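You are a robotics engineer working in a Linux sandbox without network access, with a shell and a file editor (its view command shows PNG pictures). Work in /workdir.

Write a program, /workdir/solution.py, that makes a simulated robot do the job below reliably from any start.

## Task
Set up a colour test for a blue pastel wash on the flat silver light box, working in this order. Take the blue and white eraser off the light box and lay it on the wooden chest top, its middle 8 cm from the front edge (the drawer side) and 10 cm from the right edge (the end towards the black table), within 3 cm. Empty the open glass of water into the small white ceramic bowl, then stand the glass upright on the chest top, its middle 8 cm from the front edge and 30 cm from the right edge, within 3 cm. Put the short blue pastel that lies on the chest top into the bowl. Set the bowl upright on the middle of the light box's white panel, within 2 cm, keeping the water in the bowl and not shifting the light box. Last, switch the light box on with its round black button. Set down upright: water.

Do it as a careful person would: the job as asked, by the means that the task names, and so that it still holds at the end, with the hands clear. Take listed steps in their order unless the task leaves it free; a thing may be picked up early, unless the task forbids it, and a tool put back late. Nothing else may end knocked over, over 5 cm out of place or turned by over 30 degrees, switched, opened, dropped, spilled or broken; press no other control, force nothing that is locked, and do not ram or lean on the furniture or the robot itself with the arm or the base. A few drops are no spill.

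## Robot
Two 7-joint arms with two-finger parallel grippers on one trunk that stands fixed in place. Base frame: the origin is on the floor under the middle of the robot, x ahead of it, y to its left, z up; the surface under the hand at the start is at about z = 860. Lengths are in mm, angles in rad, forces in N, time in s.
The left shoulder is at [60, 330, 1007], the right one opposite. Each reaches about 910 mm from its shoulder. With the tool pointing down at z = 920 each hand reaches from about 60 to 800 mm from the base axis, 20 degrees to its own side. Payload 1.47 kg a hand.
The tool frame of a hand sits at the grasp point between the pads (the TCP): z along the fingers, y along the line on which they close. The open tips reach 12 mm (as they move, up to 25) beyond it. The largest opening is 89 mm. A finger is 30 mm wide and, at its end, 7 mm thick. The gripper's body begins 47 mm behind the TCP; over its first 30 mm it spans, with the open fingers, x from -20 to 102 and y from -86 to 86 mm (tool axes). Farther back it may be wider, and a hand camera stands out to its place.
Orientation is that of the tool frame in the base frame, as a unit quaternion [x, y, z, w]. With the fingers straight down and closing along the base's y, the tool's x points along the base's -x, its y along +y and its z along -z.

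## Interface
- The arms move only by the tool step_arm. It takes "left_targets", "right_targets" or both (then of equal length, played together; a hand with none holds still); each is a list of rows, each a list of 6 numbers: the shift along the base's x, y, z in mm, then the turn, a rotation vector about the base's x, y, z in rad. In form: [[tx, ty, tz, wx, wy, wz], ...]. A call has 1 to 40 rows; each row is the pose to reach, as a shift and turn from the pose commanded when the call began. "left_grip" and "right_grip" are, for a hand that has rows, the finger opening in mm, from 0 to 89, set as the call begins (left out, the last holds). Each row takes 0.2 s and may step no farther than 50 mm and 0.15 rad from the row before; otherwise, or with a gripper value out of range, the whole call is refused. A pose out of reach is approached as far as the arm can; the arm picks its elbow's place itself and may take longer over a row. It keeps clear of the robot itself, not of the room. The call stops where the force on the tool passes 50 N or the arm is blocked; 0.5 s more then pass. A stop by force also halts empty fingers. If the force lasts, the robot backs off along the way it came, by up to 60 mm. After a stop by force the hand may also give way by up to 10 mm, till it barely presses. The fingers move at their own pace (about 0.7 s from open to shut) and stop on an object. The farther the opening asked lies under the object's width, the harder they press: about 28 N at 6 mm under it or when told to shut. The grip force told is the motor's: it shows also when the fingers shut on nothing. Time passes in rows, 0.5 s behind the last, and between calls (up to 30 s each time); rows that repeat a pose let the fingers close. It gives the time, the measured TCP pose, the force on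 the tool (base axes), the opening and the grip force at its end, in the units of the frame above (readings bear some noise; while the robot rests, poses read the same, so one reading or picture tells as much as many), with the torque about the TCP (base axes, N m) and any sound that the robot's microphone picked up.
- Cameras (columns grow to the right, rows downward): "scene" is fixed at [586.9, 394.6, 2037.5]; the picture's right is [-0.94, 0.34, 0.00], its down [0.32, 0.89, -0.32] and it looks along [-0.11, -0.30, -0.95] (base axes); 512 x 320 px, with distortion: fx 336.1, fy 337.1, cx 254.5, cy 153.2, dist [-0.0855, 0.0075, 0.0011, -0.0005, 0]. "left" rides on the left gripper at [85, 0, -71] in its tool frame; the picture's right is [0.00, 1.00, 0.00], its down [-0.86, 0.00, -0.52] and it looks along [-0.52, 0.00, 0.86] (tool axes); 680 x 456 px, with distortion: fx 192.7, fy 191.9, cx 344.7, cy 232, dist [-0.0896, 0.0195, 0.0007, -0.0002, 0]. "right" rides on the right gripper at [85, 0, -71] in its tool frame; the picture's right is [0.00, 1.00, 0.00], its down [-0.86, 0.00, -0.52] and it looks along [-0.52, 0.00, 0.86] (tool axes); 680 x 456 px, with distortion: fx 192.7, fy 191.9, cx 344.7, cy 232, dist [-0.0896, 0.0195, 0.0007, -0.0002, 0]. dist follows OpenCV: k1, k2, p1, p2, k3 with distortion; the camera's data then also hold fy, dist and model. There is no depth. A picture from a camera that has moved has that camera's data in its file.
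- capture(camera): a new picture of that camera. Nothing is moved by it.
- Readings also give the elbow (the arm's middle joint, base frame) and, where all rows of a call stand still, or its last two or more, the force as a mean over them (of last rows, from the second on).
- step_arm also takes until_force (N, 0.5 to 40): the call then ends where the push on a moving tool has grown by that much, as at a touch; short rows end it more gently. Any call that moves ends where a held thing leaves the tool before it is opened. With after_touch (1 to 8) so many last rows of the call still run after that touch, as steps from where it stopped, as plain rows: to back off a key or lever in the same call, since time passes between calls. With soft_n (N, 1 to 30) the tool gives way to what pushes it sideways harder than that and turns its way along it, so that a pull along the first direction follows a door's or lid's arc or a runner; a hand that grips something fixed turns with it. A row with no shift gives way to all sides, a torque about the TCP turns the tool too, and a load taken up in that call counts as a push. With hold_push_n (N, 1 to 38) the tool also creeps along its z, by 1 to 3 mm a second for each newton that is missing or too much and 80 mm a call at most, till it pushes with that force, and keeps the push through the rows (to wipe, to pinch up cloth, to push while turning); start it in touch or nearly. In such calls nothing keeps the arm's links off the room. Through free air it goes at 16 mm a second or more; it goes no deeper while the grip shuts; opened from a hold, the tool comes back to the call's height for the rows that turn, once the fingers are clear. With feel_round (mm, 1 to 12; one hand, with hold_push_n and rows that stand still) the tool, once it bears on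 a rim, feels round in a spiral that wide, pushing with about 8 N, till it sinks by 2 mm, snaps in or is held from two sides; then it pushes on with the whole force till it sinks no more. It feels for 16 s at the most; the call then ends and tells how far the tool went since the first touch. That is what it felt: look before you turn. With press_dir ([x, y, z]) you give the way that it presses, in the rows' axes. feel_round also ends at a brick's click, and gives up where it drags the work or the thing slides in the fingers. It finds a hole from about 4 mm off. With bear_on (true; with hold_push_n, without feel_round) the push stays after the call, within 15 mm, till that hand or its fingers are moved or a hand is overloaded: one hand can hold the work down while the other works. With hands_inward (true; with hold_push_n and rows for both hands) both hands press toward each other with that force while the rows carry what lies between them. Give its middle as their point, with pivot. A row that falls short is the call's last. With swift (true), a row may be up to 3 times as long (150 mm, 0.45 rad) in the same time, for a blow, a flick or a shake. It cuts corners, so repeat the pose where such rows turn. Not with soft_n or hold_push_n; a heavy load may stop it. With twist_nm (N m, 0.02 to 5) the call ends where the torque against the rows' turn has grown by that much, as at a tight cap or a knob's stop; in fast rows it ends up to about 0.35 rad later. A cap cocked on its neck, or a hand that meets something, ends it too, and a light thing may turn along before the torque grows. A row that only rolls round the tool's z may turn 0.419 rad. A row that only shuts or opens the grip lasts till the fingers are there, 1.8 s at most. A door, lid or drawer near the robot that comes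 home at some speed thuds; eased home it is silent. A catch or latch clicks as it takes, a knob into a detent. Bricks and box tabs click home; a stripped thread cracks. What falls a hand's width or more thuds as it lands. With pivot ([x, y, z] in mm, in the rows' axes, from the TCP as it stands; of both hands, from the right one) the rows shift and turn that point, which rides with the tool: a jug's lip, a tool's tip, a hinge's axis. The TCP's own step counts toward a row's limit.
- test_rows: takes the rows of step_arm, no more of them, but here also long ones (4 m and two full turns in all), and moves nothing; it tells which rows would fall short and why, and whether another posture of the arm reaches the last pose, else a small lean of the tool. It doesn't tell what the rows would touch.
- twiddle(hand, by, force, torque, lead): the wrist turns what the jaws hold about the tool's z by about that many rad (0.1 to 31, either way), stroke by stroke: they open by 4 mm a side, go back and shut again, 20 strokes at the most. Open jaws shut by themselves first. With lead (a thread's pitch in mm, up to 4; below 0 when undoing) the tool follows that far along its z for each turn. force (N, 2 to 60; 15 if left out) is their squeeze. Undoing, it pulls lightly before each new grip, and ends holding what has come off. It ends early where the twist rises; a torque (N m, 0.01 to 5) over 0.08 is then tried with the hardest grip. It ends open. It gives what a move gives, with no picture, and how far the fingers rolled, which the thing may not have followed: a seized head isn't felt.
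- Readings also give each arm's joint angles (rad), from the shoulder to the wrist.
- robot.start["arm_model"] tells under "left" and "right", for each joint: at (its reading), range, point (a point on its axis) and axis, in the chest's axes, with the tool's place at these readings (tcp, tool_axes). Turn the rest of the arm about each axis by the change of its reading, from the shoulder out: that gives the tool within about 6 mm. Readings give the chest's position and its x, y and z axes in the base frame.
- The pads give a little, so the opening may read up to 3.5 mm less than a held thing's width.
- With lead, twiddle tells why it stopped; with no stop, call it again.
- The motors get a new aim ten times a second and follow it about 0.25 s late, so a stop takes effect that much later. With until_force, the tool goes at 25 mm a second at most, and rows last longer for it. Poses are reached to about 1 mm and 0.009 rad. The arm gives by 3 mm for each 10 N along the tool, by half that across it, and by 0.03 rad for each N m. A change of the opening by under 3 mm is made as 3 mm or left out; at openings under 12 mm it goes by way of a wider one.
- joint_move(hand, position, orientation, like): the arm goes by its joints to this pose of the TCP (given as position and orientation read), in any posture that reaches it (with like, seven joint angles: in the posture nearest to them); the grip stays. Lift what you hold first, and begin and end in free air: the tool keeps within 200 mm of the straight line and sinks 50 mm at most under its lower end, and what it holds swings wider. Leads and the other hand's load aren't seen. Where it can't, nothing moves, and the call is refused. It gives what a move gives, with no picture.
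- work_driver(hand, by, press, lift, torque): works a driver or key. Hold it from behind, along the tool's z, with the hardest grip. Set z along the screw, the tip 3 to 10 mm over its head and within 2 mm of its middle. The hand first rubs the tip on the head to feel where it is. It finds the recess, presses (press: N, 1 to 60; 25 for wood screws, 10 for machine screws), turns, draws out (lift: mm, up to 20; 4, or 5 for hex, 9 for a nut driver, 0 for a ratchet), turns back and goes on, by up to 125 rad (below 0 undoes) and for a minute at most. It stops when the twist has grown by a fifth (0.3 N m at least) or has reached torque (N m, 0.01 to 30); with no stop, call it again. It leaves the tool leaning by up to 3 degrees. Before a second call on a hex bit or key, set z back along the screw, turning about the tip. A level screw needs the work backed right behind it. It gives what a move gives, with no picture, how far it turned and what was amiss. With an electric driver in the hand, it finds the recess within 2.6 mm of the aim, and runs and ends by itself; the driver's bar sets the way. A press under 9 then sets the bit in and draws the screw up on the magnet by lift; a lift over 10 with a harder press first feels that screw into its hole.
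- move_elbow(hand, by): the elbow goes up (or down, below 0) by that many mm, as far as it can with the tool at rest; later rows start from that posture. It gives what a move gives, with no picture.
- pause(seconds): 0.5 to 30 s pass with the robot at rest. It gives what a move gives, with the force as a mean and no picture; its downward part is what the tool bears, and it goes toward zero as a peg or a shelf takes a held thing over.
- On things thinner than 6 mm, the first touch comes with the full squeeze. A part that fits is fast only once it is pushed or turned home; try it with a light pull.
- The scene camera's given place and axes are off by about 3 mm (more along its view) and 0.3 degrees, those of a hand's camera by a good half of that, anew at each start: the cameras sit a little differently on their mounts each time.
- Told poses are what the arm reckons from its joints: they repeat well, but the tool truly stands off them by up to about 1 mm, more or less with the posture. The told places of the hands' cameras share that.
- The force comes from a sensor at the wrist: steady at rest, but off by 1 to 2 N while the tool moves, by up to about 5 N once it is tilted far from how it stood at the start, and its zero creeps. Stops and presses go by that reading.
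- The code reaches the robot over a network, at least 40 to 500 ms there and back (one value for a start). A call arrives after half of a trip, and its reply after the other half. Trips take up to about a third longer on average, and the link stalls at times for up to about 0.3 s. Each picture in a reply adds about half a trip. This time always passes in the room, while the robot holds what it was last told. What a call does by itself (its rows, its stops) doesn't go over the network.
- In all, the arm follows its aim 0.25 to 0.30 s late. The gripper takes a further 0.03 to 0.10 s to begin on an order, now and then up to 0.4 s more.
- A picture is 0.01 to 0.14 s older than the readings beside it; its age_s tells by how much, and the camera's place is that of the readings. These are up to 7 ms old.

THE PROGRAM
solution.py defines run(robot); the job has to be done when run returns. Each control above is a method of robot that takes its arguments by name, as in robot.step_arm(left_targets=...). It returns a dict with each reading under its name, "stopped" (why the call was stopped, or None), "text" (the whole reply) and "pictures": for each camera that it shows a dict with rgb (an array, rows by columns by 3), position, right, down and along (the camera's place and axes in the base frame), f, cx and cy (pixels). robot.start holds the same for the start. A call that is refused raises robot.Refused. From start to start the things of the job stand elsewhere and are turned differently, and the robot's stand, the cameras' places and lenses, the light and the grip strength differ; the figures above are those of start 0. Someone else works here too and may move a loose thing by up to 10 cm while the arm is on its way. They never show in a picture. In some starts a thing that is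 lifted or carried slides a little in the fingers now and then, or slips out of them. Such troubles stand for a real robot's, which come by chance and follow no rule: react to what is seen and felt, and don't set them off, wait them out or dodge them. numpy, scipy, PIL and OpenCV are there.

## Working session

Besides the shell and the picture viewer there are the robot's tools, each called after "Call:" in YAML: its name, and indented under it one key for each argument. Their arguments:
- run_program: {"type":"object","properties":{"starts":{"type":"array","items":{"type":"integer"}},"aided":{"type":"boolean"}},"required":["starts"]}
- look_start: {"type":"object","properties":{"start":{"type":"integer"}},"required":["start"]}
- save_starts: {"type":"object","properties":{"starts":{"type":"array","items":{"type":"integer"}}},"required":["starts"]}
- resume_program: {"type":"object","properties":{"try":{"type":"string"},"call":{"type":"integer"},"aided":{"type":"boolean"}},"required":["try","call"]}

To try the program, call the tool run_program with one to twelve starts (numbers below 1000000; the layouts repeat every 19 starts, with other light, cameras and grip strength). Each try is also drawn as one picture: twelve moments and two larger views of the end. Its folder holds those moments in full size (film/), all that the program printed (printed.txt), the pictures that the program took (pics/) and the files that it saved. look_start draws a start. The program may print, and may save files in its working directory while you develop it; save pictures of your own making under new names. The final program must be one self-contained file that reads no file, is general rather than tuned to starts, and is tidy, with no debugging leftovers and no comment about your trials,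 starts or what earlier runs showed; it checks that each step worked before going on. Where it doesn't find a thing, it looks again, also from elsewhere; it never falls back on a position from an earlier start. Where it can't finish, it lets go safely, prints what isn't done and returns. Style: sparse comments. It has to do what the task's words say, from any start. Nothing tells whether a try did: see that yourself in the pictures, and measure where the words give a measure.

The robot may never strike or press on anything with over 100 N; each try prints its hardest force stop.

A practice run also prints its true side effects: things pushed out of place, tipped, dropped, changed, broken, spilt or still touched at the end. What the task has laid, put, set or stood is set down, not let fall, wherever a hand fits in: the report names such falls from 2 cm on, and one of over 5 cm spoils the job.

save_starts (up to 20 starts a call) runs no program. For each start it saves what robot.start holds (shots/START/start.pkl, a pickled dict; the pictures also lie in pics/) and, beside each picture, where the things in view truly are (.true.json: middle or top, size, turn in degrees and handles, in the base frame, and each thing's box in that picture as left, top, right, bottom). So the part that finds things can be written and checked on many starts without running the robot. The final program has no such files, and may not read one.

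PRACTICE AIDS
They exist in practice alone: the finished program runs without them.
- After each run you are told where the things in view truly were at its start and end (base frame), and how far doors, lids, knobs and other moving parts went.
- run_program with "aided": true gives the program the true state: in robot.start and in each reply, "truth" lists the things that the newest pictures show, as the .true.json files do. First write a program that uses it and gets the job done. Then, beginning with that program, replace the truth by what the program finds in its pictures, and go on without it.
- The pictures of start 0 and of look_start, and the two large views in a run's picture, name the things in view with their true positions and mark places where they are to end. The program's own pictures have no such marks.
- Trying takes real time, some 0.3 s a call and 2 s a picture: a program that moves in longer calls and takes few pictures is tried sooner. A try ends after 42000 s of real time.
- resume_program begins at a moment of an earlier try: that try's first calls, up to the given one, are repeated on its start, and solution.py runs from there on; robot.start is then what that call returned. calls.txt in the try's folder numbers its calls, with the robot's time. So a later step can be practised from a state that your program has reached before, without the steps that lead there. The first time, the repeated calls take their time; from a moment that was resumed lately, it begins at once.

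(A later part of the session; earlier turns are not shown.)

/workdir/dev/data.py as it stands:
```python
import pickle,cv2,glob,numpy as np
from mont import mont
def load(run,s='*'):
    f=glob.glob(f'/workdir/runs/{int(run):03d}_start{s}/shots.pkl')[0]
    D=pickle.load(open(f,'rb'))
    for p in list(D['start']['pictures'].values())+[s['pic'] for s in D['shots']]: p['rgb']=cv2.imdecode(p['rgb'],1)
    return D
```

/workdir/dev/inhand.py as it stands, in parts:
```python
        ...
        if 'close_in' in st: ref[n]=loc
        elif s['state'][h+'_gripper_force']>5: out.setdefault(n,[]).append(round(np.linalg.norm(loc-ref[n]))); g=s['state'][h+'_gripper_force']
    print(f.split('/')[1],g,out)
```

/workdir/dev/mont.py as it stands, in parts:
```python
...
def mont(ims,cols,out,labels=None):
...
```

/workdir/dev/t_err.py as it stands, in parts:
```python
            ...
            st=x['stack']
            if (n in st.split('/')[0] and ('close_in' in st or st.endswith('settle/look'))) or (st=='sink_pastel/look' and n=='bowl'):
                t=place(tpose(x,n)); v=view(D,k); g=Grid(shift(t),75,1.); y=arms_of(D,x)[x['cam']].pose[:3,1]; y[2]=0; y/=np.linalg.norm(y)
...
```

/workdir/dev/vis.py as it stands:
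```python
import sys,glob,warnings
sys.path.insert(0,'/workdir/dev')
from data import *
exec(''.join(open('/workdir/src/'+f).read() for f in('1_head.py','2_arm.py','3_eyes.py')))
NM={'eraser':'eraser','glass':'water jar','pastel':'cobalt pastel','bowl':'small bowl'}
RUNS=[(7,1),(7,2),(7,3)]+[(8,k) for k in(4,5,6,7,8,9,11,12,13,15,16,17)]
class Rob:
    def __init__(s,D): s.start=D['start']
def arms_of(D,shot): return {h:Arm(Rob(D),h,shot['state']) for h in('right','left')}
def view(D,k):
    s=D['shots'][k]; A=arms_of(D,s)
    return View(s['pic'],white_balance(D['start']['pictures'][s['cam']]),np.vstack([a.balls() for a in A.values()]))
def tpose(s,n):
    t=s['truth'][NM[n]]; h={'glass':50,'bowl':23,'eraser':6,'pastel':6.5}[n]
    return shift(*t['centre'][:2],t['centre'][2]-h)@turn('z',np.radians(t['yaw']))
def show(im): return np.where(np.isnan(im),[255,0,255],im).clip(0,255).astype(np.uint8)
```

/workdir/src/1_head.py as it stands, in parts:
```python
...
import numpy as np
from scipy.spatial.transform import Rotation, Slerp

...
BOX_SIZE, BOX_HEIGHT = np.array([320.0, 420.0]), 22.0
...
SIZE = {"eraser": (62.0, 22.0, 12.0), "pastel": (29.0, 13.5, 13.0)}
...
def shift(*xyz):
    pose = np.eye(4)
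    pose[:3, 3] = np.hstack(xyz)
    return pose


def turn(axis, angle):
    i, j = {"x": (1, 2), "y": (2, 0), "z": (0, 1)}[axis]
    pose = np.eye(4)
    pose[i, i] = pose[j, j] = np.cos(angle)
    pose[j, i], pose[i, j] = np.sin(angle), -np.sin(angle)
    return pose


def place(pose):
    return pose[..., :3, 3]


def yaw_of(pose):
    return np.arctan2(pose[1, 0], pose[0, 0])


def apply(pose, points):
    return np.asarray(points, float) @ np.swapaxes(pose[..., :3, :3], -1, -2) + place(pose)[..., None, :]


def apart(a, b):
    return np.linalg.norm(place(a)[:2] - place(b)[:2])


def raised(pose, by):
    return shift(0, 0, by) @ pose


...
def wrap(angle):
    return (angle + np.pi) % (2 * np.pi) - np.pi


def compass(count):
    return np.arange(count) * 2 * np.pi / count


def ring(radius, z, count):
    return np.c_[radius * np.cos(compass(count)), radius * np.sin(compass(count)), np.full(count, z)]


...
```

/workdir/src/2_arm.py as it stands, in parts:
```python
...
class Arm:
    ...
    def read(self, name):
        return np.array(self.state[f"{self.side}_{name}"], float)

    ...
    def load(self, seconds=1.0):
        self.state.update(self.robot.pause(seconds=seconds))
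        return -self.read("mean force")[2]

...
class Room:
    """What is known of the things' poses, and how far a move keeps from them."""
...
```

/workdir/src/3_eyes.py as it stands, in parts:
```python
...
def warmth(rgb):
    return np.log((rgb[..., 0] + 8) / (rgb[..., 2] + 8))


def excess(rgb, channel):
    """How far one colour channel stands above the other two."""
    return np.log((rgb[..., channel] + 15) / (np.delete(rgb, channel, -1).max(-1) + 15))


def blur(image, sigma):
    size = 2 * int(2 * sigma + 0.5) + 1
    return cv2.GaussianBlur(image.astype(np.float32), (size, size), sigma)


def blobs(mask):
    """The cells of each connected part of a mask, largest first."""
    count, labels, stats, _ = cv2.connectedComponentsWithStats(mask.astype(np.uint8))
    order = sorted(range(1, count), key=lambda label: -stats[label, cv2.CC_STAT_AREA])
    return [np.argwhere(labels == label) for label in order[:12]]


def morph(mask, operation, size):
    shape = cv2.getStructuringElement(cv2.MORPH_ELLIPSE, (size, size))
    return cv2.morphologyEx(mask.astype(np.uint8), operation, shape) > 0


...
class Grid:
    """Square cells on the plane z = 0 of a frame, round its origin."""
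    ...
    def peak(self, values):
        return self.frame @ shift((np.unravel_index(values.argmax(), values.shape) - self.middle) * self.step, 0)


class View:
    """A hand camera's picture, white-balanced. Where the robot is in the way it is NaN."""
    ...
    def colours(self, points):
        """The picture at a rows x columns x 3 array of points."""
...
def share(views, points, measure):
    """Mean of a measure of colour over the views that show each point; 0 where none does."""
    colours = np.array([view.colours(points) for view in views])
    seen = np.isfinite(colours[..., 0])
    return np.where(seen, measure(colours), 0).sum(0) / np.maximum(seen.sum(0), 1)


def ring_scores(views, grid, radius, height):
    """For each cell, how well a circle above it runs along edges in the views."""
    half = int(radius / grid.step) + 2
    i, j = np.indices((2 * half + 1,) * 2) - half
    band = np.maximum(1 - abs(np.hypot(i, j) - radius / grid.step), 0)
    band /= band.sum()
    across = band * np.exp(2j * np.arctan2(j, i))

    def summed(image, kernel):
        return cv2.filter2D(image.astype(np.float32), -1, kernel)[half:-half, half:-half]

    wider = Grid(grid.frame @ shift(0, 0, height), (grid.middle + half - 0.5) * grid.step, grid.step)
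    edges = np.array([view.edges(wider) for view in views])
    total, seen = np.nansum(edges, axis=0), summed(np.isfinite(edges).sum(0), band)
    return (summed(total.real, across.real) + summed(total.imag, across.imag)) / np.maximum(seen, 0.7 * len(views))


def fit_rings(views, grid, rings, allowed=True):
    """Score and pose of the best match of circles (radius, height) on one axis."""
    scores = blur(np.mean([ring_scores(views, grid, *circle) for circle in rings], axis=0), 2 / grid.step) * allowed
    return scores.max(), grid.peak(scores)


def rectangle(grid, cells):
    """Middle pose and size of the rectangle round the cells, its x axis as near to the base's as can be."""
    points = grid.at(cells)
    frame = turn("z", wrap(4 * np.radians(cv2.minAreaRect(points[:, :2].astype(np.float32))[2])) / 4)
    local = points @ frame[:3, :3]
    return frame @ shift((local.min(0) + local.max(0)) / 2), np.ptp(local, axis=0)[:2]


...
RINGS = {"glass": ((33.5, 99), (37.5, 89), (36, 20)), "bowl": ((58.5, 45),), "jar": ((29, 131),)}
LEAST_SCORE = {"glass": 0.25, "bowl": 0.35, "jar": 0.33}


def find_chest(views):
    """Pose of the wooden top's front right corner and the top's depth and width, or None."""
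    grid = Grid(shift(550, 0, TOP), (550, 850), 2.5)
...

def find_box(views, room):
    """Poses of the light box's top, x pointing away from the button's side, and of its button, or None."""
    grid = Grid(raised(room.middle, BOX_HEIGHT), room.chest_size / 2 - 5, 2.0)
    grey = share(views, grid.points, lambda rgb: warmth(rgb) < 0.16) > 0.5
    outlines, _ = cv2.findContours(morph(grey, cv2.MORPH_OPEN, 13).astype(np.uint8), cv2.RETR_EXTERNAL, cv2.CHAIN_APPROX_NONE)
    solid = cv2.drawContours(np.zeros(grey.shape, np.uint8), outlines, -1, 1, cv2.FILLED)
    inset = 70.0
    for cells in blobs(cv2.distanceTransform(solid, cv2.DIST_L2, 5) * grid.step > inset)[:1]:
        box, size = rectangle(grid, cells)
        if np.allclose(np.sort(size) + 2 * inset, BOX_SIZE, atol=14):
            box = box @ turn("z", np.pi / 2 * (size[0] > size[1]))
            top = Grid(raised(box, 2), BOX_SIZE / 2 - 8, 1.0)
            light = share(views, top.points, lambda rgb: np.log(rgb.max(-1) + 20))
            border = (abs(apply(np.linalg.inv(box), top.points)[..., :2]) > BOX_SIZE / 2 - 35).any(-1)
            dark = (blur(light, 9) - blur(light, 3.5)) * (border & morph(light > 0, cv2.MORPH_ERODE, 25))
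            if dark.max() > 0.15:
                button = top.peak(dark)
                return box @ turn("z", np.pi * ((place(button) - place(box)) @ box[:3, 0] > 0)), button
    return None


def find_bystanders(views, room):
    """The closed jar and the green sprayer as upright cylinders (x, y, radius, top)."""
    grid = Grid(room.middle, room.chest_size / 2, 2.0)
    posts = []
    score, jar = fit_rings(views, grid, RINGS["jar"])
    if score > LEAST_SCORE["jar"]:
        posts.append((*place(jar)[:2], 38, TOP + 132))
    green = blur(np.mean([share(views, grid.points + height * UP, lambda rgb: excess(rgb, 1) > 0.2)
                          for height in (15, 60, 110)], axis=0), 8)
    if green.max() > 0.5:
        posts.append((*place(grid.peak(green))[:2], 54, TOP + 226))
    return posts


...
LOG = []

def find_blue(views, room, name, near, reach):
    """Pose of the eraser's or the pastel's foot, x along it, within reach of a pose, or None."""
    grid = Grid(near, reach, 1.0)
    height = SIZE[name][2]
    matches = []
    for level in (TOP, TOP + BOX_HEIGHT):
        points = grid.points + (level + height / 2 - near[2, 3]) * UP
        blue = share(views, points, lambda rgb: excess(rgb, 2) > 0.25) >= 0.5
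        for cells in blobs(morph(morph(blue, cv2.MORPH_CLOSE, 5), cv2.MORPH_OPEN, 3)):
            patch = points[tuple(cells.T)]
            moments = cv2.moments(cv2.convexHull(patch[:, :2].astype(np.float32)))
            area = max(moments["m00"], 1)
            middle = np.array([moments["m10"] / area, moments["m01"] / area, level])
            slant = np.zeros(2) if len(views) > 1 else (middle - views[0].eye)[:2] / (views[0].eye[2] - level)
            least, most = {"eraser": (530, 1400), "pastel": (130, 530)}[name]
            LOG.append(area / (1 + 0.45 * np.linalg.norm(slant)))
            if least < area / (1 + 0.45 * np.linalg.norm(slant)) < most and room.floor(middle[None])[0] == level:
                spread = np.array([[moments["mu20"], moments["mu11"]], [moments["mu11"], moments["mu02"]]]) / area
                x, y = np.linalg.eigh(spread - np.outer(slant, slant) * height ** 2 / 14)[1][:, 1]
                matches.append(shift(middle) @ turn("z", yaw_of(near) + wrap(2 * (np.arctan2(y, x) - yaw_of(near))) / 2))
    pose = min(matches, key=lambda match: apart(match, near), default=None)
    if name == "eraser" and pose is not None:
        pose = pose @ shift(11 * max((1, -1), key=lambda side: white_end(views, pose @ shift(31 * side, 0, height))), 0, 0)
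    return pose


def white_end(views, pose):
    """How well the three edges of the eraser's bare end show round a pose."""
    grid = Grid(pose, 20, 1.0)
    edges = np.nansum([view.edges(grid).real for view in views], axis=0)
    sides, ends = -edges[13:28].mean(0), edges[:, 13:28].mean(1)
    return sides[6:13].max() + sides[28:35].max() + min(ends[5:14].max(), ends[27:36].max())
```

View /workdir/dev/a.png

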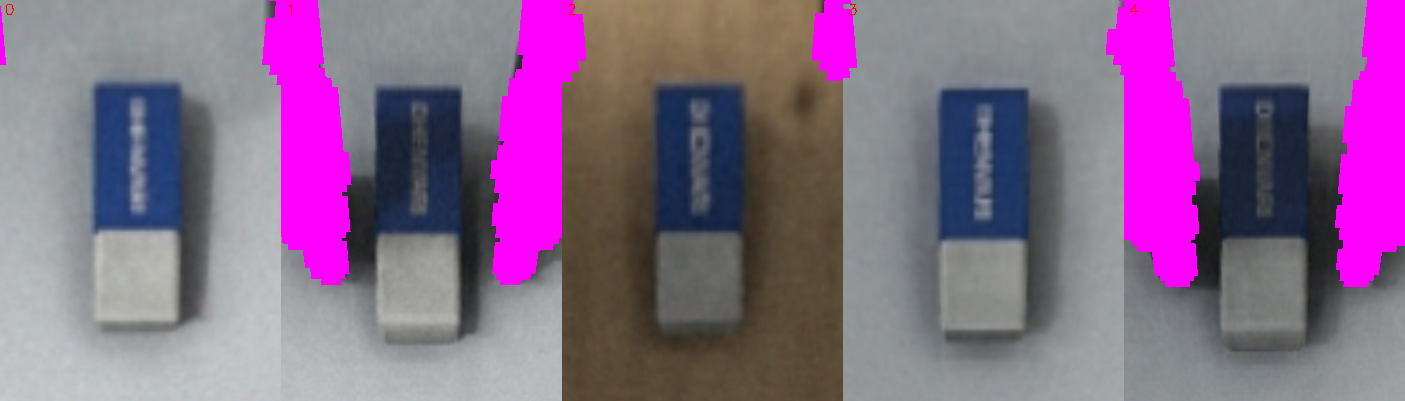

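```bash
cd /workdir; python - <<'E'
p='/workdir/src/3_eyes.py'; s=open(p).read()
a=s.index('def find_box'); b=s.index('def find_bystanders')
s=s[:a]+'''def find_box(views, room):
    """Poses of the light box's top, x pointing away from the button's side, and of its button, or None."""
    grid = Grid(raised(room.middle, BOX_HEIGHT), room.chest_size / 2 - 5, 2.0)
    grey = morph(share(views, grid.points, lambda rgb: warmth(rgb) < 0.16) > 0.5, cv2.MORPH_OPEN, 13)
    inset = 70.0
    core = blobs(distance_transform_edt(binary_fill_holes(grey)) * grid.step > inset)
    if not core:
        return None
    box, size = rectangle(grid, core[0])
    if not np.allclose(np.sort(size) + 2 * inset, BOX_SIZE, atol=20):
        return None
    box = box @ turn("z", np.pi / 2 * (size[0] > size[1]))

    top = Grid(raised(box, 2), BOX_SIZE / 2 - 5, 1.0)
    light = share(views, top.points, lambda rgb: np.log(rgb.max(-1) + 20))
    border = (abs(apply(np.linalg.inv(box), top.points)[..., :2]) > BOX_SIZE / 2 - 35).any(-1)
    dark = (blur(light, 9) - blur(light, 3.5)) * (border & morph(light > 0, cv2.MORPH_ERODE, 25))
    LOG.append(dark.max())
    if dark.max() < 0.2:
        return None
    button = top.peak(dark)
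    box = box @ turn("z", np.pi * ((place(button) - place(box)) @ box[:3, 0] > 0))

    top = Grid(box, BOX_SIZE / 2 + 20, 1.0)
    edges, tries = np.nansum([view.edges(top).real for view in views], axis=0), np.arange(-10, 11)
    offset = [tries[profile[middle + tries[:, None] + lines].sum(1).argmax()]
              for profile, middle, lines in zip((edges.sum(1), -edges.sum(0)), top.middle, BOX_LINES)]
    return box @ shift(offset, 0), button


'''+s[b:]
a=s.index('def find_blue'); b=s.index('def white_end')
s=s[:a]+'''def find_blue(views, room, name, near, reach):
    """Pose of the eraser's or the pastel's foot, x along it, within reach of a pose, or None."""
    height = SIZE[name][2]
    points = Grid(near, reach, 1.0).points
    floor = room.floor(points)
    points[..., 2] = floor + height / 2
    blue = (share(views, points, lambda rgb: excess(rgb, 2) > 0.22) >= 0.5) & (floor > 0)
    matches = []
    for cells in blobs(morph(morph(blue, cv2.MORPH_CLOSE, 5), cv2.MORPH_OPEN, 3)):
        patch = points[tuple(cells.T)]
        moments = cv2.moments(cv2.convexHull(patch[:, :2].astype(np.float32)))
        area = max(moments["m00"], 1)
        middle = np.array([moments["m10"] / area, moments["m01"] / area, np.median(patch[:, 2]) - height / 2])
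        slant = (middle - views[0].eye)[:2] / (views[0].eye[2] - middle[2]) * (len(views) == 1)
        least, most = BLUE_AREA[name]
        LOG.append(area / (1 + 0.45 * np.linalg.norm(slant)))
        if least < area / (1 + 0.45 * np.linalg.norm(slant)) < most:
            spread = np.array([[moments["mu20"], moments["mu11"]], [moments["mu11"], moments["mu02"]]]) / area
            x, y = np.linalg.eigh(spread - np.outer(slant, slant) * height ** 2 / 14)[1][:, 1]
            matches.append(shift(middle) @ turn("z", yaw_of(near) + wrap(2 * (np.arctan2(y, x) - yaw_of(near))) / 2))
    pose = min(matches, key=lambda match: apart(match, near), default=None)
    if name == "eraser" and pose is not None:
        LOG.append(100*abs(white_end(views, pose @ shift(31, 0, height))-white_end(views, pose @ shift(-31, 0, height))))
        side = max((1, -1), key=lambda side: white_end(views, pose @ shift(31 * side, 0, height)))
        return pose @ shift(12 * side, 0, 0)
    return pose


'''+s[b:]
s=s.replace('''"jar": 0.33}
''','''"jar": 0.33}
BLUE_AREA = {"eraser": (530, 1400), "pastel": (130, 530)}
# Edges of the light box's frame and panel, from its middle along its x and its y.
BOX_LINES = ((-158, -120, 138, 158), (-208, -188, 188, 208))
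''')
s+='''

def find_held(view, name, pose):
    """Where the glass or the bowl is that the fingers should hold at a pose, or None."""
    best, found = 0.2, None
    for drop in range(-4, 42, 2):
        grid = Grid(raised(pose, -drop), 12, 1.0)
        radius, height = RINGS[name][0]
        scores = ring_scores([view], grid, radius, height)
        if name == "glass":
            # From above, the glass shows many circles; the rim is the one with none outside it.
            scores -= ring_scores([view], grid, radius + 6, height)
        scores = blur(scores, 1)
        if scores.max() > best:
            best, found = scores.max(), grid.peak(scores)
    LOG.append(best)
    return found


def shows_water(view, bowl):
    """Whether the bowl is bluer at its bottom than high on its wall."""
    wall, bottom = (np.nanmedian(warmth(view.colours(apply(bowl, ring(radius, height, 60))[None])))
                    for radius, height in ((53, 38), (22, 14)))
    return wall - bottom


def glow(view, room):
    """How much brighter the light box's panel is than the wood."""
    panel = view.colours(Grid(room.things["box"], (110, 170), 5.0).points)
    top = view.colours(Grid(room.middle, room.chest_size / 2, 5.0).points)
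    return np.log(np.nanmedian(panel) / np.median(top[warmth(top) > 0.2]))
'''
open(p,'w').write(s)
p='/workdir/src/1_head.py'; s=open(p).read()
s=s.replace('from scipy.spatial','from scipy.ndimage import binary_fill_holes, distance_transform_edt\nfrom scipy.spatial')
open(p,'w').write(s)
E
cd dev; cat > t_close.py <<'E'
from vis import *
import vis,time
warnings.simplefilter('ignore')
f=lambda p,t,n=2:str(np.round(place(p)[:n]-np.array(t)[:n]).astype(int).tolist()).replace(' ','') if p is not None else 'NONE'
out={k:[] for k in 'box eraser pastel glass bowl water glow'.split()}
for r,s in RUNS:
    D=load(r,s); S=D['shots']
    V=[view(D,k) for k in((1,2,3,4,6) if r==8 else (1,2,3,4))]; T=S[4]['truth']
    room=Room(); L={k:'%2d'%s for k in out}
    room.things['chest'],room.chest_size=find_chest(V); b=find_box(V,room); room.things['box']=b[0]; L['glow']+=f' box{f(b[0],T["light box"]["centre"])} but{f(b[1],T["light box power button"]["centre"])} {LOG[-1]:.2f}'
    hold={}
    for k,x in enumerate(S):
        st=x['stack']
        if x['cam']=='scene': continue
        A=arms_of(D,x)[x['cam']]
        for n in SIZE:
            if n in st.split('/')[0] and ('take' in st or st.endswith('settle/look')):
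                LOG.clear(); t=tpose(x,n); p=find_blue([view(D,k)],room,n,t,130); L[n]+=' '+f(p,place(t))+('%d°'%np.degrees(wrap(yaw_of(p)-yaw_of(t))) if p is not None else '')+str([int(a) for a in LOG]).replace(' ','')
        for n in('glass','bowl'):
            if n in st.split('/')[0]:
                if 'close_in' in st: hold[n]=np.linalg.inv(A.pose)@shift(place(tpose(x,n)))
                elif A.read('gripper_force')>5 and x['truth'][NM[n]]['tilt']<20:
                    e=A.pose@hold[n]; p=find_held(view(D,k),n,e); L[n]+=' %s%s%.2f'%(f(p,place(tpose(x,n)),3),'' if abs(e[2,3]-tpose(x,n)[2,3])<3 else '*',LOG[-1])
        if k in(2,4) or st in('sink_pastel/look','look') or ('bowl' in st and 'put' not in st):
            L['water']+=' %s%d'%('E' if k<13 else '',100*np.nan_to_num(shows_water(view(D,k),tpose(x,'bowl'))))
        if k==1 or 'switch' in st or st=='wide': v=view(D,k); L['glow']+=' %s%.2f/%d'%(x['cam'][0],glow(v,room),np.nanmedian(v.colours(Grid(room.things["box"], (110, 170), 5.0).points)))
    for k in out: out[k].append(L[k])
for k in sys.argv[1:]: print(k); print('\n'.join(out[k]))
E
time python t_close.py eraser pastel glass bowl water glow
```

```text
eraser
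 1 [-1,0]1°[660,252] [-2,2]1°[590,188] [-2,0]0°[622,220]
 2 [0,0]0°[660,252] [0,3]1°[579,145] [-1,0]1°[637,207]
 3 [1,4]0°[689,245] [0,7]2°[628,175] [0,4]0°[657,238]
 4 [0,2]0°[661,248] [0,4]0°[585,180] [-1,2]0°[594,260]
 5 [0,1]0°[676,256] [1,4]2°[604,147] [0,1]0°[661,184]
 6 [1,-1]0°[700,260] [1,2]1°[646,184] [1,-1]1°[659,204]
 7 [0,0]0°[664,255] [1,2]0°[574,189] [1,0]0°[620,208]
 8 [-2,1]1°[631,249] [-2,1]0°[550,216] [-2,1]0°[596,235]
 9 [0,0]0°[626,228] [0,0]1°[556,191] [0,-1]1°[620,168,194]
11 [1,-1]0°[675,244] NONE[] NONE[14] [1,-2]0°[681,247] [0,0]0°[592,181] [0,-1]0°[631,207,57]
12 [-1,0]0°[633,247] [-2,1]0°[561,204] [-1,-1]0°[618,277,214]
13 [3,2]0°[686,253] [2,5]2°[635,156] [2,2]0°[669,217]
15 [2,1]0°[638,231] NONE[528] [4,1]0°[618,212]
16 [-1,1]-1°[680,239] [-1,3]0°[595,145] [0,0]0°[642,182]
17 [1,3]0°[676,225] [0,5]1°[605,138] [4,1]0°[644,173]
pastel
 1 [4,-2]0°[250] [3,-2]0°[259,1]
 2 [-1,0]-1°[283] [-1,1]0°[280]
 3 [-4,-1]0°[266] [-4,0]0°[261]
 4 [-2,0]0°[762,290] [-1,0]0°[781,256]
 5 [0,-1]-1°[286] [0,0]-1°[278]
 6 [0,2]0°[843,279] [-2,3]0°[440,297]
 7 [-3,-1]-1°[276] [-4,-1]0°[272]
 8 [2,-1]-1°[238] [2,1]0°[215]
 9 [-2,-1]0°[832,291] [-2,-1]0°[874,292]
11 [1,2]2°[315,235] [1,2]2°[346] [0,2]2°[315,242] [0,-3]0°[746,304] [0,-2]0°[727,326] [0,-3]-1°[741,302] [0,-3]-1°[731,291] [-78,-63]46°[448,113]
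12
13 [1,-1]-1°[280] [2,0]0°[279]
15 [1,0]0°[314] [1,0]0°[298]
16 [3,-2]0°[271] [9,-6]0°[314]
17 [1,-3]-1°[256] [2,-4]-1°[259]
glass
 1 [11,-6,-17]0.49 [6,-13,-6]0.40 [6,-12,-4]0.36 [3,-11,-14]0.53
 2 [10,-5,-18]0.50 [12,-7,-4]0.52 [12,-6,-5]0.48 [10,-7,-16]0.45
 3 [7,-8,-16]0.47 [2,-14,-4]0.47 [2,-13,-6]0.48 [0,-12,-13]0.53
 4 [7,-6,-20]0.49 [5,-11,-5]0.42 [6,-10,-5]0.40 [0,-10,-16]0.51
 5 [6,1,-40]0.43 [10,-9,-5]0.43 [9,-9,-5]0.42 [6,-10,-13]0.45
 6 [0,4,-41]0.36 [13,1,-14]0.38 [0,4,-36]0.34 [12,1,-20]0.39
 7 [3,-8,-22]0.51 [2,-12,-6]0.39 [2,-10,-6]0.37 [1,-8,-22]0.58
 8 [7,-9,-17]0.52 [3,-12,-6]0.42 [3,-11,-7]0.41 [0,-11,-18]0.52
 9 [7,-8,-20]0.48 [9,-10,-4]0.41 [10,-10,-5]0.39 [4,-10,-19]0.51
11 [4,0,-40]0.46 [-2,-1,-40]0.42 [3,-1,-41]0.47 [2,-10,-13]0.53
12 [2,-1,-11]*0.48
13 [-2,3,-39]0.44 [8,5,-24]*0.37 [12,1,6]*0.36 [5,6,-22]*0.45
15 [7,-8,-21]0.42 [-7,-11,-12]0.47 [-6,-12,-13]0.48 [-3,-10,-15]0.47
16 [-4,-10,-15]0.45 [-10,-7,-4]0.40 [-10,-7,-5]0.43 [-7,-9,-14]0.51
17 [5,-12,-17]0.42 [2,0,-39]0.41 [-3,5,-37]*0.36 [4,-10,-19]*0.52
bowl
 1 [2,0,2]0.61 [-6,-13,-35]0.62
 2 [-4,13,-35]0.61 [-5,12,-34]*0.61
 3 [0,5,-5]0.56 [1,5,-5]0.52
 4 [1,-1,0]0.52 [-1,0,0]0.59
 5 [-2,-3,2]0.52 [-12,4,-35]0.64
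 6 [-6,12,-34]0.62 [-6,11,-34]0.62
 7 [0,0,0]0.62 [-7,-12,-37]0.57
 8 [3,2,-5]0.56 [6,0,-8]0.61
 9 [1,-3,-4]0.59 [-8,-10,-38]0.56
11 [-4,8,-34]0.59 [-5,11,-40]0.65
12
13 [-12,9,-36]0.60 [4,4,-1]*0.59
15 [0,2,-4]0.58 [-2,1,-4]0.55
16 [5,12,-37]0.56 [-3,12,-36]0.59
17 [-3,11,-34]0.57 [-4,10,-33]0.61
water
 1 E0 E1 6 7 8 7 7
 2 E0 E1 8 7 6 8 6
 3 E0 E0 7 6 5 6 4
 4 E0 E1 E0 E0 6 7 7 5 7 8 8 5 3
 5 E0 E0 E0 E1 7 8 7 8 6 7 7 4 2
 6 E0 E1 E1 E0 6 7 8 7 6 7 5 4 3
 7 E1 E0 E0 E0 6 8 9 6 6 7 6 4 3
 8 E1 E1 E0 E0 6 7 8 7 6 5 6 4 3
 9 E0 E0 E0 E0 6 7 6 6 6 5 7 4 2
11 E0 E2 E0 1 7 6 6 7 6 6 5 1 1
12 E0 E0 E1 E0
13 E1 E0 E1 E2 8 7 6 8 7 8 6 5 4
15 E1 E0 E0 E0 5 8 7 6 6 6 6 5 3
16 E0 E0 E2 E2 8 8 5 9 6 7 5 1 1
17 E0 E2 E0 E1 6 7 9 7 6 6 4 1 1
glow
 1 box[2,1] but[3,1] 0.61 l0.43/184 l0.12/166 l0.12/164 l0.91/257 l0.80/257 l0.66/257
 2 box[0,1] but[1,1] 0.61 l0.42/165 l0.07/129 l0.07/144 l0.96/249 l0.97/247 l0.73/245
 3 box[0,-4] but[2,0] 0.58 l0.44/182 l0.06/138 l0.06/131 l0.91/239 l0.92/234 l0.70/247
 4 box[-2,-5] but[0,-2] 0.54 l0.44/175 r0.26/132 l0.34/135 r1.03/255 l0.87/255 l0.76/243
 5 box[3,0] but[4,2] 0.61 l0.34/150 r0.13/131 l0.35/145 r0.88/253 l0.83/255 l0.71/255
 6 box[0,1] but[1,1] 0.59 l0.43/181 l0.13/142 l0.13/143 l0.97/253 l0.97/257 l0.69/257
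 7 box[0,1] but[0,1] 0.59 l0.44/187 r0.27/128 l0.32/149 r1.08/251 l0.86/257 l0.73/257
 8 box[2,-5] but[3,-3] 0.44 l0.44/188 l0.06/146 l0.07/145 l0.81/244 l0.86/235 l0.61/257
 9 box[0,0] but[2,1] 0.58 l0.43/189 l0.06/148 l0.06/144 l0.78/246 l0.83/246 l0.64/254
11 box[4,0] but[4,1] 0.62 l0.42/184 l0.06/132 l0.06/144 l0.81/235 l0.86/230 l0.63/249
12 box[2,-1] but[4,-1] 0.52 l0.43/183
13 box[2,3] but[2,3] 0.62 l0.44/198 l0.06/154 l0.07/156 l0.87/248 l0.81/248 l0.63/255
15 box[-2,-2] but[0,0] 0.54 l0.35/162 r0.18/139 l0.38/137 r0.94/253 l0.93/239 l0.76/252
16 box[1,4] but[1,5] 0.55 l0.46/177 l0.08/144 l0.08/139 l0.87/231 l0.83/231 l0.63/256
17 box[2,1] but[1,2] 0.61 l0.41/190 l0.07/141 l0.07/145 l0.88/247 l0.86/248 l0.63/248
real	0m43.638s
user	1m4.008s
sys	0m3.068s
```

```bash
cd /workdir; grep -E "TRUE water|pour/carry" runs/008_start13/log.txt | head -4 | cut -c1-130; grep -E "TRUE eraser|eraser/settle/put/carry" runs/008_start7/log.txt | head -4 | cut -c1-130; python - <<'E'
p='/workdir/src/3_eyes.py'; s=open(p).read()
s=s.replace('(530, 1400), "pastel": (130, 530)','(470, 1400), "pastel": (130, 470)').replace('1 + 0.45 *','1 + 0.35 *')
a=s.index('def find_held'); b=s.index('def glow')
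s=s[:a]+'''def find_held_glass(view, pose):
    """Where the glass is that the fingers should hold at a pose, x across the pinch, or None."""
    best, found = 0.15, None
    for drop in range(-6, 42, 2):
        grid = Grid(raised(pose, -drop), (12, 3), 1.0)
        # From above, the glass shows many circles; the rim is the one with none outside it.
        scores = sum(weight * ring_scores([view], grid, radius, height, 0.3) for radius, height, weight in HELD)
        if scores.max() > best:
            best, found = scores.max(), grid.peak(scores)
    LOG.append(best)
    return found

HELD = ((34.5, 99, 0.4), (29, 99, 0.3), (36, 20, 0.3), (39.5, 99, -0.3), (44, 99, -0.3))

def shows_water(view, bowl):
    """Whether the bowl is bluer at its bottom than high on its wall."""
    wall, bottom = (np.nanmedian(warmth(view.colours(apply(bowl, ring(radius, height, 60))[None])))
                    for radius, height in ((53, 34), (38, 14)))
    line = max(fit_rings([view], Grid(bowl, 5, 1.0), [circle])[0] for circle in ((43, 11), (45, 13), (47, 15), (49, 18), (51, 22), (53, 26)))
    return wall - bottom, line


'''+s[b:]
s=s.replace('def ring_scores(views, grid, radius, height):','def ring_scores(views, grid, radius, height, least_seen=0.7):').replace('0.7 * len(views)','least_seen * len(views)')
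open(p,'w').write(s)
p='/workdir/dev/t_close.py'; s=open(p).read()
s=s.replace("for n in('glass','bowl'):","for n in('glass',):").replace("find_held(view(D,k),n,e)","find_held_glass(view(D,k),e)").replace("@shift(place(tpose(x,n)))","@shift(place(tpose(x,n)))@turn('z',np.arctan2(A.pose[1,2],A.pose[0,2]))")
s=s.replace("f(p,place(tpose(x,n)),3)","f(None if p is None else np.linalg.inv(e)@p,place(np.linalg.inv(e)@tpose(x,n)),3)")
s=s.replace("' %s%d'%('E' if k<13 else '',100*np.nan_to_num","' %s%d/%d'%('E' if k<13 else '',*100*np.nan_to_num")
open(p,'w').write(s)
E
cd dev; python t_close.py glass water
```

```text
47 t 90.8 empty_glass/pour/carry l [555.2, -170.2, 1004.5] F [0.4, 0.5, -1.9] M [-0.05, 0.11, -0.06] w 73.0 27.4 q [-1.3, -1.0, 1.
     TRUE water jar [556.0, -170.0, 974.0] yaw -174.0 tilt 1
49 t 94.3 empty_glass/pour/carry l [381.9, -204.5, 1003.3] F [0.3, 0.5, -2.0] M [-0.05, 0.07, -0.05] w 72.0 25.2 q [-1.1, -1.1, 1.
     TRUE water jar [382.0, -204.0, 969.0] yaw -153.0 tilt 4
28 t 52.1 move_eraser/settle/put/carry l [418.7, 240.3, 953.7] F [0.0, 0.1, -0.4] M [-0.02, 0.0, -0.01] w 22.1 27.5 q [0.5, -0.3, 
     TRUE eraser [419.0, 240.0, 932.0] yaw -90.0 tilt 0
30 t 58.0 move_eraser/settle/put/carry l [300.2, -270.4, 903.7] F [0.0, -0.1, -0.1] M [0.0, -0.01, 0.01] w 22.1 27.0 q [1.1, 0.7, 
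     TRUE eraser [299.0, -270.0, 876.0] yaw -73.0 tilt 0
glass
 1 [1,1,3]0.67 [0,1,4]0.53 [5,1,6]0.44 [2,1,0]0.63
 2 [0,1,0]0.74 [10,3,0]0.59 [4,2,7]0.57 [3,1,-2]0.53
 3 [1,-1,2]0.71 [9,-2,0]0.57 [5,-1,6]0.59 [4,0,-1]0.65
 4 [-3,-2,2]0.66 [-2,-2,3]0.55 [2,-3,7]0.54 [1,-3,-2]0.63
 5 [5,1,-8]0.59 [2,2,1]0.52 [5,2,7]0.50 [4,1,-1]0.57
 6 [0,0,-1]0.52 [0,-1,4]0.46 [7,3,6]0.36 [-7,3,-24]0.36
 7 [-3,0,0]0.78 [1,0,6]0.53 [1,1,6]0.55 [-1,1,-6]0.60
 8 [0,0,1]0.76 [3,0,6]0.54 [3,-2,7]0.53 [2,0,-4]0.67
 9 [0,-1,0]0.78 [-1,-1,0]0.54 [3,-1,7]0.46 [0,-2,1]0.58
11 [0,1,4]0.71 [-1,0,6]0.55 [5,2,5]0.50 [0,0,3]0.65
12 [-1,0,1]*0.62
13 [2,1,-3]0.57 [7,-4,12]*0.51 [6,-4,12]*0.48 [6,2,-22]*0.53
15 [1,3,-5]0.55 [-3,4,2]0.51 [5,2,-1]0.45 [2,2,-3]0.65
16 [0,0,1]0.69 [1,0,-2]0.53 [6,-2,1]0.48 [3,-1,-2]0.65
17 [-1,-1,5]0.70 [-1,-1,5]0.55 [1,-1,9]*0.45 [-2,-2,3]*0.67
water
 1 E0/55 E1/48 7/46 9/54 9/55 7/49 6/52
 2 E0/34 E0/29 8/53 8/54 7/54 6/50 6/56
 3 E0/40 E1/33 6/57 7/55 6/56 6/54 6/59
 4 E0/47 E2/35 E1/39 E0/38 7/58 7/52 7/56 7/60 8/55 8/45 7/55 4/39 3/51
 5 E0/49 E1/40 E0/43 E1/45 9/51 7/50 8/57 8/62 7/60 7/43 7/58 4/53 2/47
 6 E0/47 E2/38 E1/44 E0/45 8/58 7/53 9/52 8/64 8/57 7/51 7/57 2/58 1/53
 7 E1/56 E1/48 E1/47 E1/47 8/58 8/53 9/54 7/66 7/59 8/53 7/59 2/51 1/55
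 8 E1/55 E1/42 E0/46 E0/44 7/62 9/51 10/49 8/67 7/64 6/53 7/63 4/44 4/47
 9 E0/51 E1/44 E1/44 E0/44 7/54 7/55 6/57 7/69 7/57 7/44 7/53 2/47 1/51
11 E0/51 E1/40 E0/43 0/43 9/61 6/46 7/58 8/64 6/61 6/54 6/59 3/57 1/48
12 E0/51 E1/43 E0/46 E0/44
13 E1/49 E0/49 E2/43 E2/42 9/62 7/55 7/56 9/63 8/59 8/50 7/58 3/60 2/48
15 E1/44 E2/39 E1/45 E1/45 8/55 8/52 8/59 8/63 7/56 7/52 7/54 3/43 2/49
16 E0/44 E1/52 E2/43 E2/43 9/60 9/42 1/39 8/63 7/55 7/50 7/59 3/55 1/48
17 E0/42 E2/38 E1/43 E1/45 8/60 9/48 9/51 8/63 7/58 6/54 6/58 2/49 1/50
```

```bash
cd /workdir/dev; cat > t_held.py <<'E'
from vis import *
warnings.simplefilter('ignore')
rows=[];lab=[]
for r,s in RUNS:
    D=load(r,s); S=D['shots']; n='glass'; row=[]
    for k,x in enumerate(S):
        st=x['stack']
        if n in st.split('/')[0]:
            A=arms_of(D,x)[x['cam']]
            if 'close_in' in st: hold=np.linalg.inv(A.pose)@shift(place(tpose(x,n)))@turn('z',np.arctan2(A.pose[1,2],A.pose[0,2]))
            elif A.read('gripper_force')>5 and x['truth'][NM[n]]['tilt']<20:
                e=A.pose@hold; v=view(D,k); ds=np.arange(-14,42,2)
                p=np.array([ring_scores([v],Grid(raised(e,-d),(6,3),1.),35,99,0.3).max() for d in ds])
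                first=np.argmax(p>0.45)
                row.append('true %2d est %3d peak %.2f pre %.2f'%(e[2,3]-tpose(x,n)[2,3],ds[first],p[first:first+5].max(),p[0]))
    print('%2d'%s,' | '.join(row))
E
python t_held.py
```

```text
 1 true  0 est -14 peak 0.59 pre 0.46 | true  0 est -14 peak 0.69 pre 0.62 | true  0 est -14 peak 0.61 pre 0.53 | true  0 est -14 peak 0.74 pre 0.59
 2 true  0 est -14 peak 0.69 pre 0.47 | true  0 est -14 peak 0.59 pre 0.47 | true  0 est -12 peak 0.59 pre 0.41 | true  0 est -14 peak 0.62 pre 0.48
 3 true  0 est -14 peak 0.71 pre 0.61 | true  0 est -14 peak 0.70 pre 0.59 | true  0 est -14 peak 0.66 pre 0.53 | true  0 est -14 peak 0.76 pre 0.62
 4 true  0 est  -8 peak 0.57 pre 0.22 | true  0 est -14 peak 0.65 pre 0.48 | true  0 est -14 peak 0.63 pre 0.47 | true  0 est -12 peak 0.75 pre 0.39
 5 true  0 est  -8 peak 0.56 pre 0.36 | true  1 est -14 peak 0.59 pre 0.49 | true  0 est -14 peak 0.58 pre 0.46 | true  0 est -14 peak 0.58 pre 0.47
 6 true  0 est  -8 peak 0.62 pre 0.41 | true  0 est -10 peak 0.56 pre 0.44 | true  0 est -10 peak 0.51 pre 0.43 | true  0 est  -2 peak 0.56 pre 0.36
 7 true  0 est  -4 peak 0.54 pre -0.03 | true  0 est -10 peak 0.62 pre 0.43 | true  0 est  -8 peak 0.58 pre 0.43 | true  0 est -10 peak 0.72 pre 0.17
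 8 true  0 est  -8 peak 0.63 pre 0.23 | true  0 est -14 peak 0.61 pre 0.49 | true  0 est -12 peak 0.52 pre 0.42 | true  0 est -12 peak 0.70 pre 0.43
 9 true  0 est  -8 peak 0.76 pre 0.16 | true  0 est -12 peak 0.70 pre 0.42 | true  0 est -10 peak 0.71 pre 0.42 | true  0 est -10 peak 0.73 pre 0.30
11 true  0 est -14 peak 0.58 pre 0.46 | true  0 est -14 peak 0.70 pre 0.63 | true  0 est -14 peak 0.75 pre 0.65 | true  0 est -14 peak 0.84 pre 0.71
12 true 29 est  14 peak 0.65 pre 0.09
13 true  1 est  -4 peak 0.62 pre 0.21 | true  5 est -14 peak 0.61 pre 0.58 | true  6 est -14 peak 0.58 pre 0.54 | true  5 est  -2 peak 0.65 pre 0.28
15 true  0 est  -8 peak 0.61 pre 0.29 | true  0 est  -8 peak 0.56 pre 0.42 | true  0 est  -8 peak 0.50 pre 0.41 | true  0 est -10 peak 0.66 pre 0.31
16 true  0 est -10 peak 0.62 pre 0.35 | true  0 est -10 peak 0.58 pre 0.42 | true  0 est  -8 peak 0.56 pre 0.39 | true  0 est -14 peak 0.65 pre 0.52
17 true  0 est -14 peak 0.68 pre 0.55 | true  0 est -14 peak 0.73 pre 0.60 | true  3 est -14 peak 0.62 pre 0.49 | true  3 est -12 peak 0.72 pre 0.35
```

```bash
cd /workdir/dev; cat > t_held2.py <<'E'
from vis import *
warnings.simplefilter('ignore')
ims=[];lab=[]
for r,s in [(8,6),(8,13),(8,11)]:
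    D=load(r,s); S=D['shots']; n='glass'; row=[]
    for k,x in enumerate(S):
        st=x['stack']
        if n in st.split('/')[0]:
            A=arms_of(D,x)[x['cam']]
            if 'close_in' in st: hold=np.linalg.inv(A.pose)@shift(place(tpose(x,n)))@turn('z',np.arctan2(A.pose[1,2],A.pose[0,2]))
            elif A.read('gripper_force')>5:
                e=A.pose@hold; v=View(x['pic'],1,np.array([[0,0,0,1.]]))
                g=Grid(e@shift(0,0,99),55,0.5); im=show(v.colours(g.points)).copy()
                for a in compass(16): cv2.circle(im,tuple(int(round(x)) for x in(g.middle[1]+35/0.5*np.cos(a),g.middle[0]+35/0.5*np.sin(a))),1,(255,0,0),-1)
                ims.append(im); lab.append(s)
mont(ims,6,'a.png',lab)
E
python t_held2.py
```

```text
(no output)
```

View /workdir/dev/a.png

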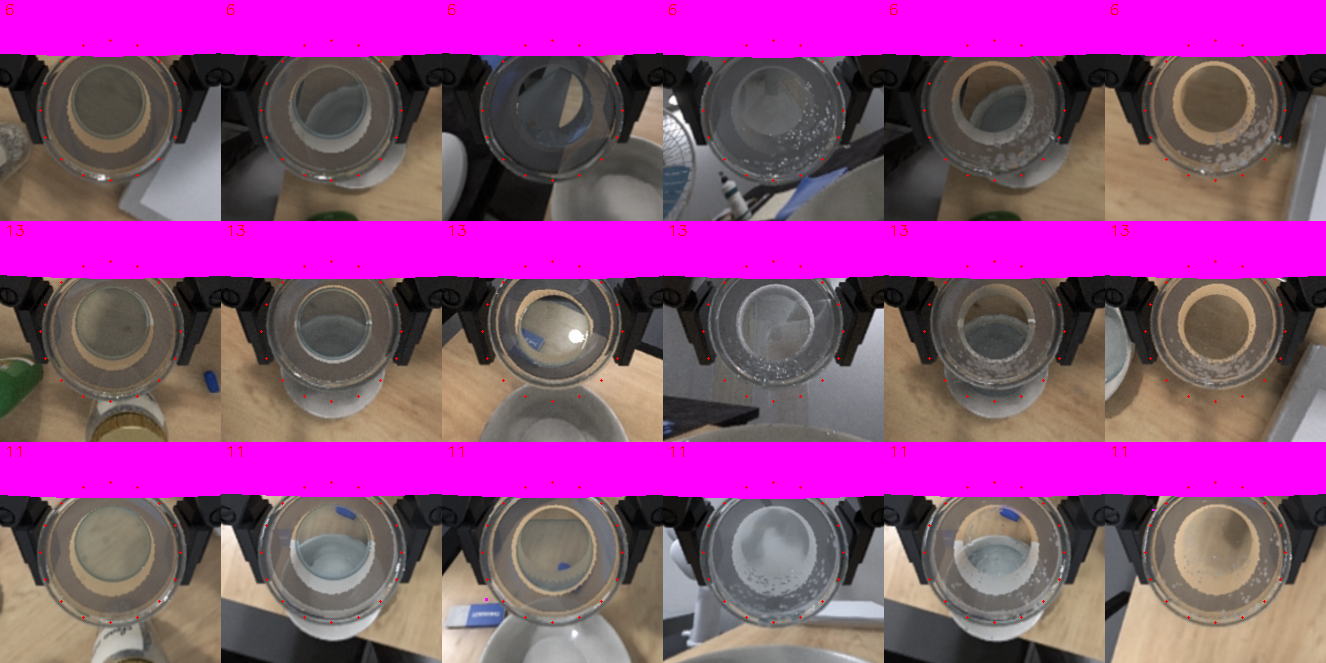

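```bash
cd /workdir/dev; python - <<'E'
s=open('t_held.py').read()
a=s.index("                e=A.pose@hold"); b=s.index("    print(")
s=s[:a]+'''                e=A.pose@hold; v=View(x['pic'],1,np.array([[0,0,0,1.]])); ds=np.arange(-8,38,2); t=place(np.linalg.inv(e)@tpose(x,n))
                P={r:np.array([ring_scores([v],Grid(raised(e,-d),(10,4),1.),r,99) for d in ds]) for r in(31,35,41,45,49)}
                sc=0.3*P[31]+0.7*P[35]-np.max([P[41],P[45],P[49]],0).clip(0.15,1)*0.7
                i=np.unravel_index(sc.argmax(),sc.shape); other=sc[abs(ds-ds[i[0]])>14].max()
                row.append('%2d est %3d x%3d %.2f/%.2f'%(-t[2],ds[i[0]],i[1]-10,sc.max(),other))
'''+s[b:]
open('t_held.py','w').write(s)
E
python t_held.py
```

```text
 1  0 est  -2 x  1 0.54/0.35 |  0 est  -2 x  1 0.49/0.25 |  0 est  -2 x  1 0.46/0.17 |  0 est  -2 x  1 0.56/0.32
 2  0 est   0 x  0 0.57/0.37 |  0 est   0 x  0 0.54/0.25 |  0 est   0 x  0 0.51/0.25 |  0 est   0 x  0 0.53/0.30
 3  0 est   2 x  3 0.58/0.26 |  0 est   2 x  3 0.45/0.21 |  0 est  -2 x  6 0.41/0.23 |  0 est   2 x  4 0.57/0.26
 4  0 est   2 x -2 0.53/0.34 |  0 est   0 x -1 0.46/0.22 |  0 est   0 x -1 0.42/0.22 |  0 est   0 x -1 0.58/0.35
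 5  0 est   6 x  3 0.49/0.25 |  1 est   2 x  3 0.44/0.22 |  0 est   0 x  3 0.45/0.18 |  0 est   2 x  3 0.50/0.25
 6  0 est  -2 x -3 0.47/0.28 |  0 est  -2 x  0 0.53/0.24 |  0 est  -2 x -3 0.42/0.20 |  0 est   2 x -2 0.43/0.20
 7  0 est   2 x -2 0.55/0.36 |  0 est   0 x -2 0.43/0.24 |  0 est   0 x -2 0.42/0.21 |  0 est   2 x -1 0.58/0.37
 8  0 est   2 x -1 0.55/0.34 |  0 est   2 x  1 0.43/0.20 |  0 est   2 x  1 0.41/0.18 |  0 est   2 x  1 0.55/0.35
 9  0 est  -2 x -4 0.60/0.37 |  0 est   0 x -2 0.49/0.20 |  0 est   0 x -2 0.47/0.15 |  0 est  -2 x -3 0.55/0.35
11  0 est   0 x  1 0.51/0.30 |  0 est  -6 x -2 0.51/0.21 |  0 est  -6 x -1 0.51/0.17 |  0 est  -6 x -1 0.58/0.37
12 29 est  34 x  2 0.53/0.31
13  1 est  -2 x -1 0.52/0.30 |  5 est   4 x -4 0.45/0.21 |  6 est   4 x -4 0.45/0.18 |  5 est   2 x -5 0.54/0.35
15  0 est   4 x  2 0.48/0.32 |  0 est   6 x  1 0.45/0.23 |  0 est   4 x  2 0.42/0.21 |  0 est   4 x  1 0.56/0.33
16  0 est   0 x -1 0.53/0.35 |  0 est   0 x  2 0.46/0.25 |  0 est  -2 x  1 0.46/0.23 |  0 est   0 x  1 0.55/0.35
17  0 est  -4 x -1 0.55/0.30 |  0 est  -4 x  0 0.47/0.26 |  3 est  -2 x -3 0.42/0.19 |  3 est  -2 x -2 0.59/0.34
```

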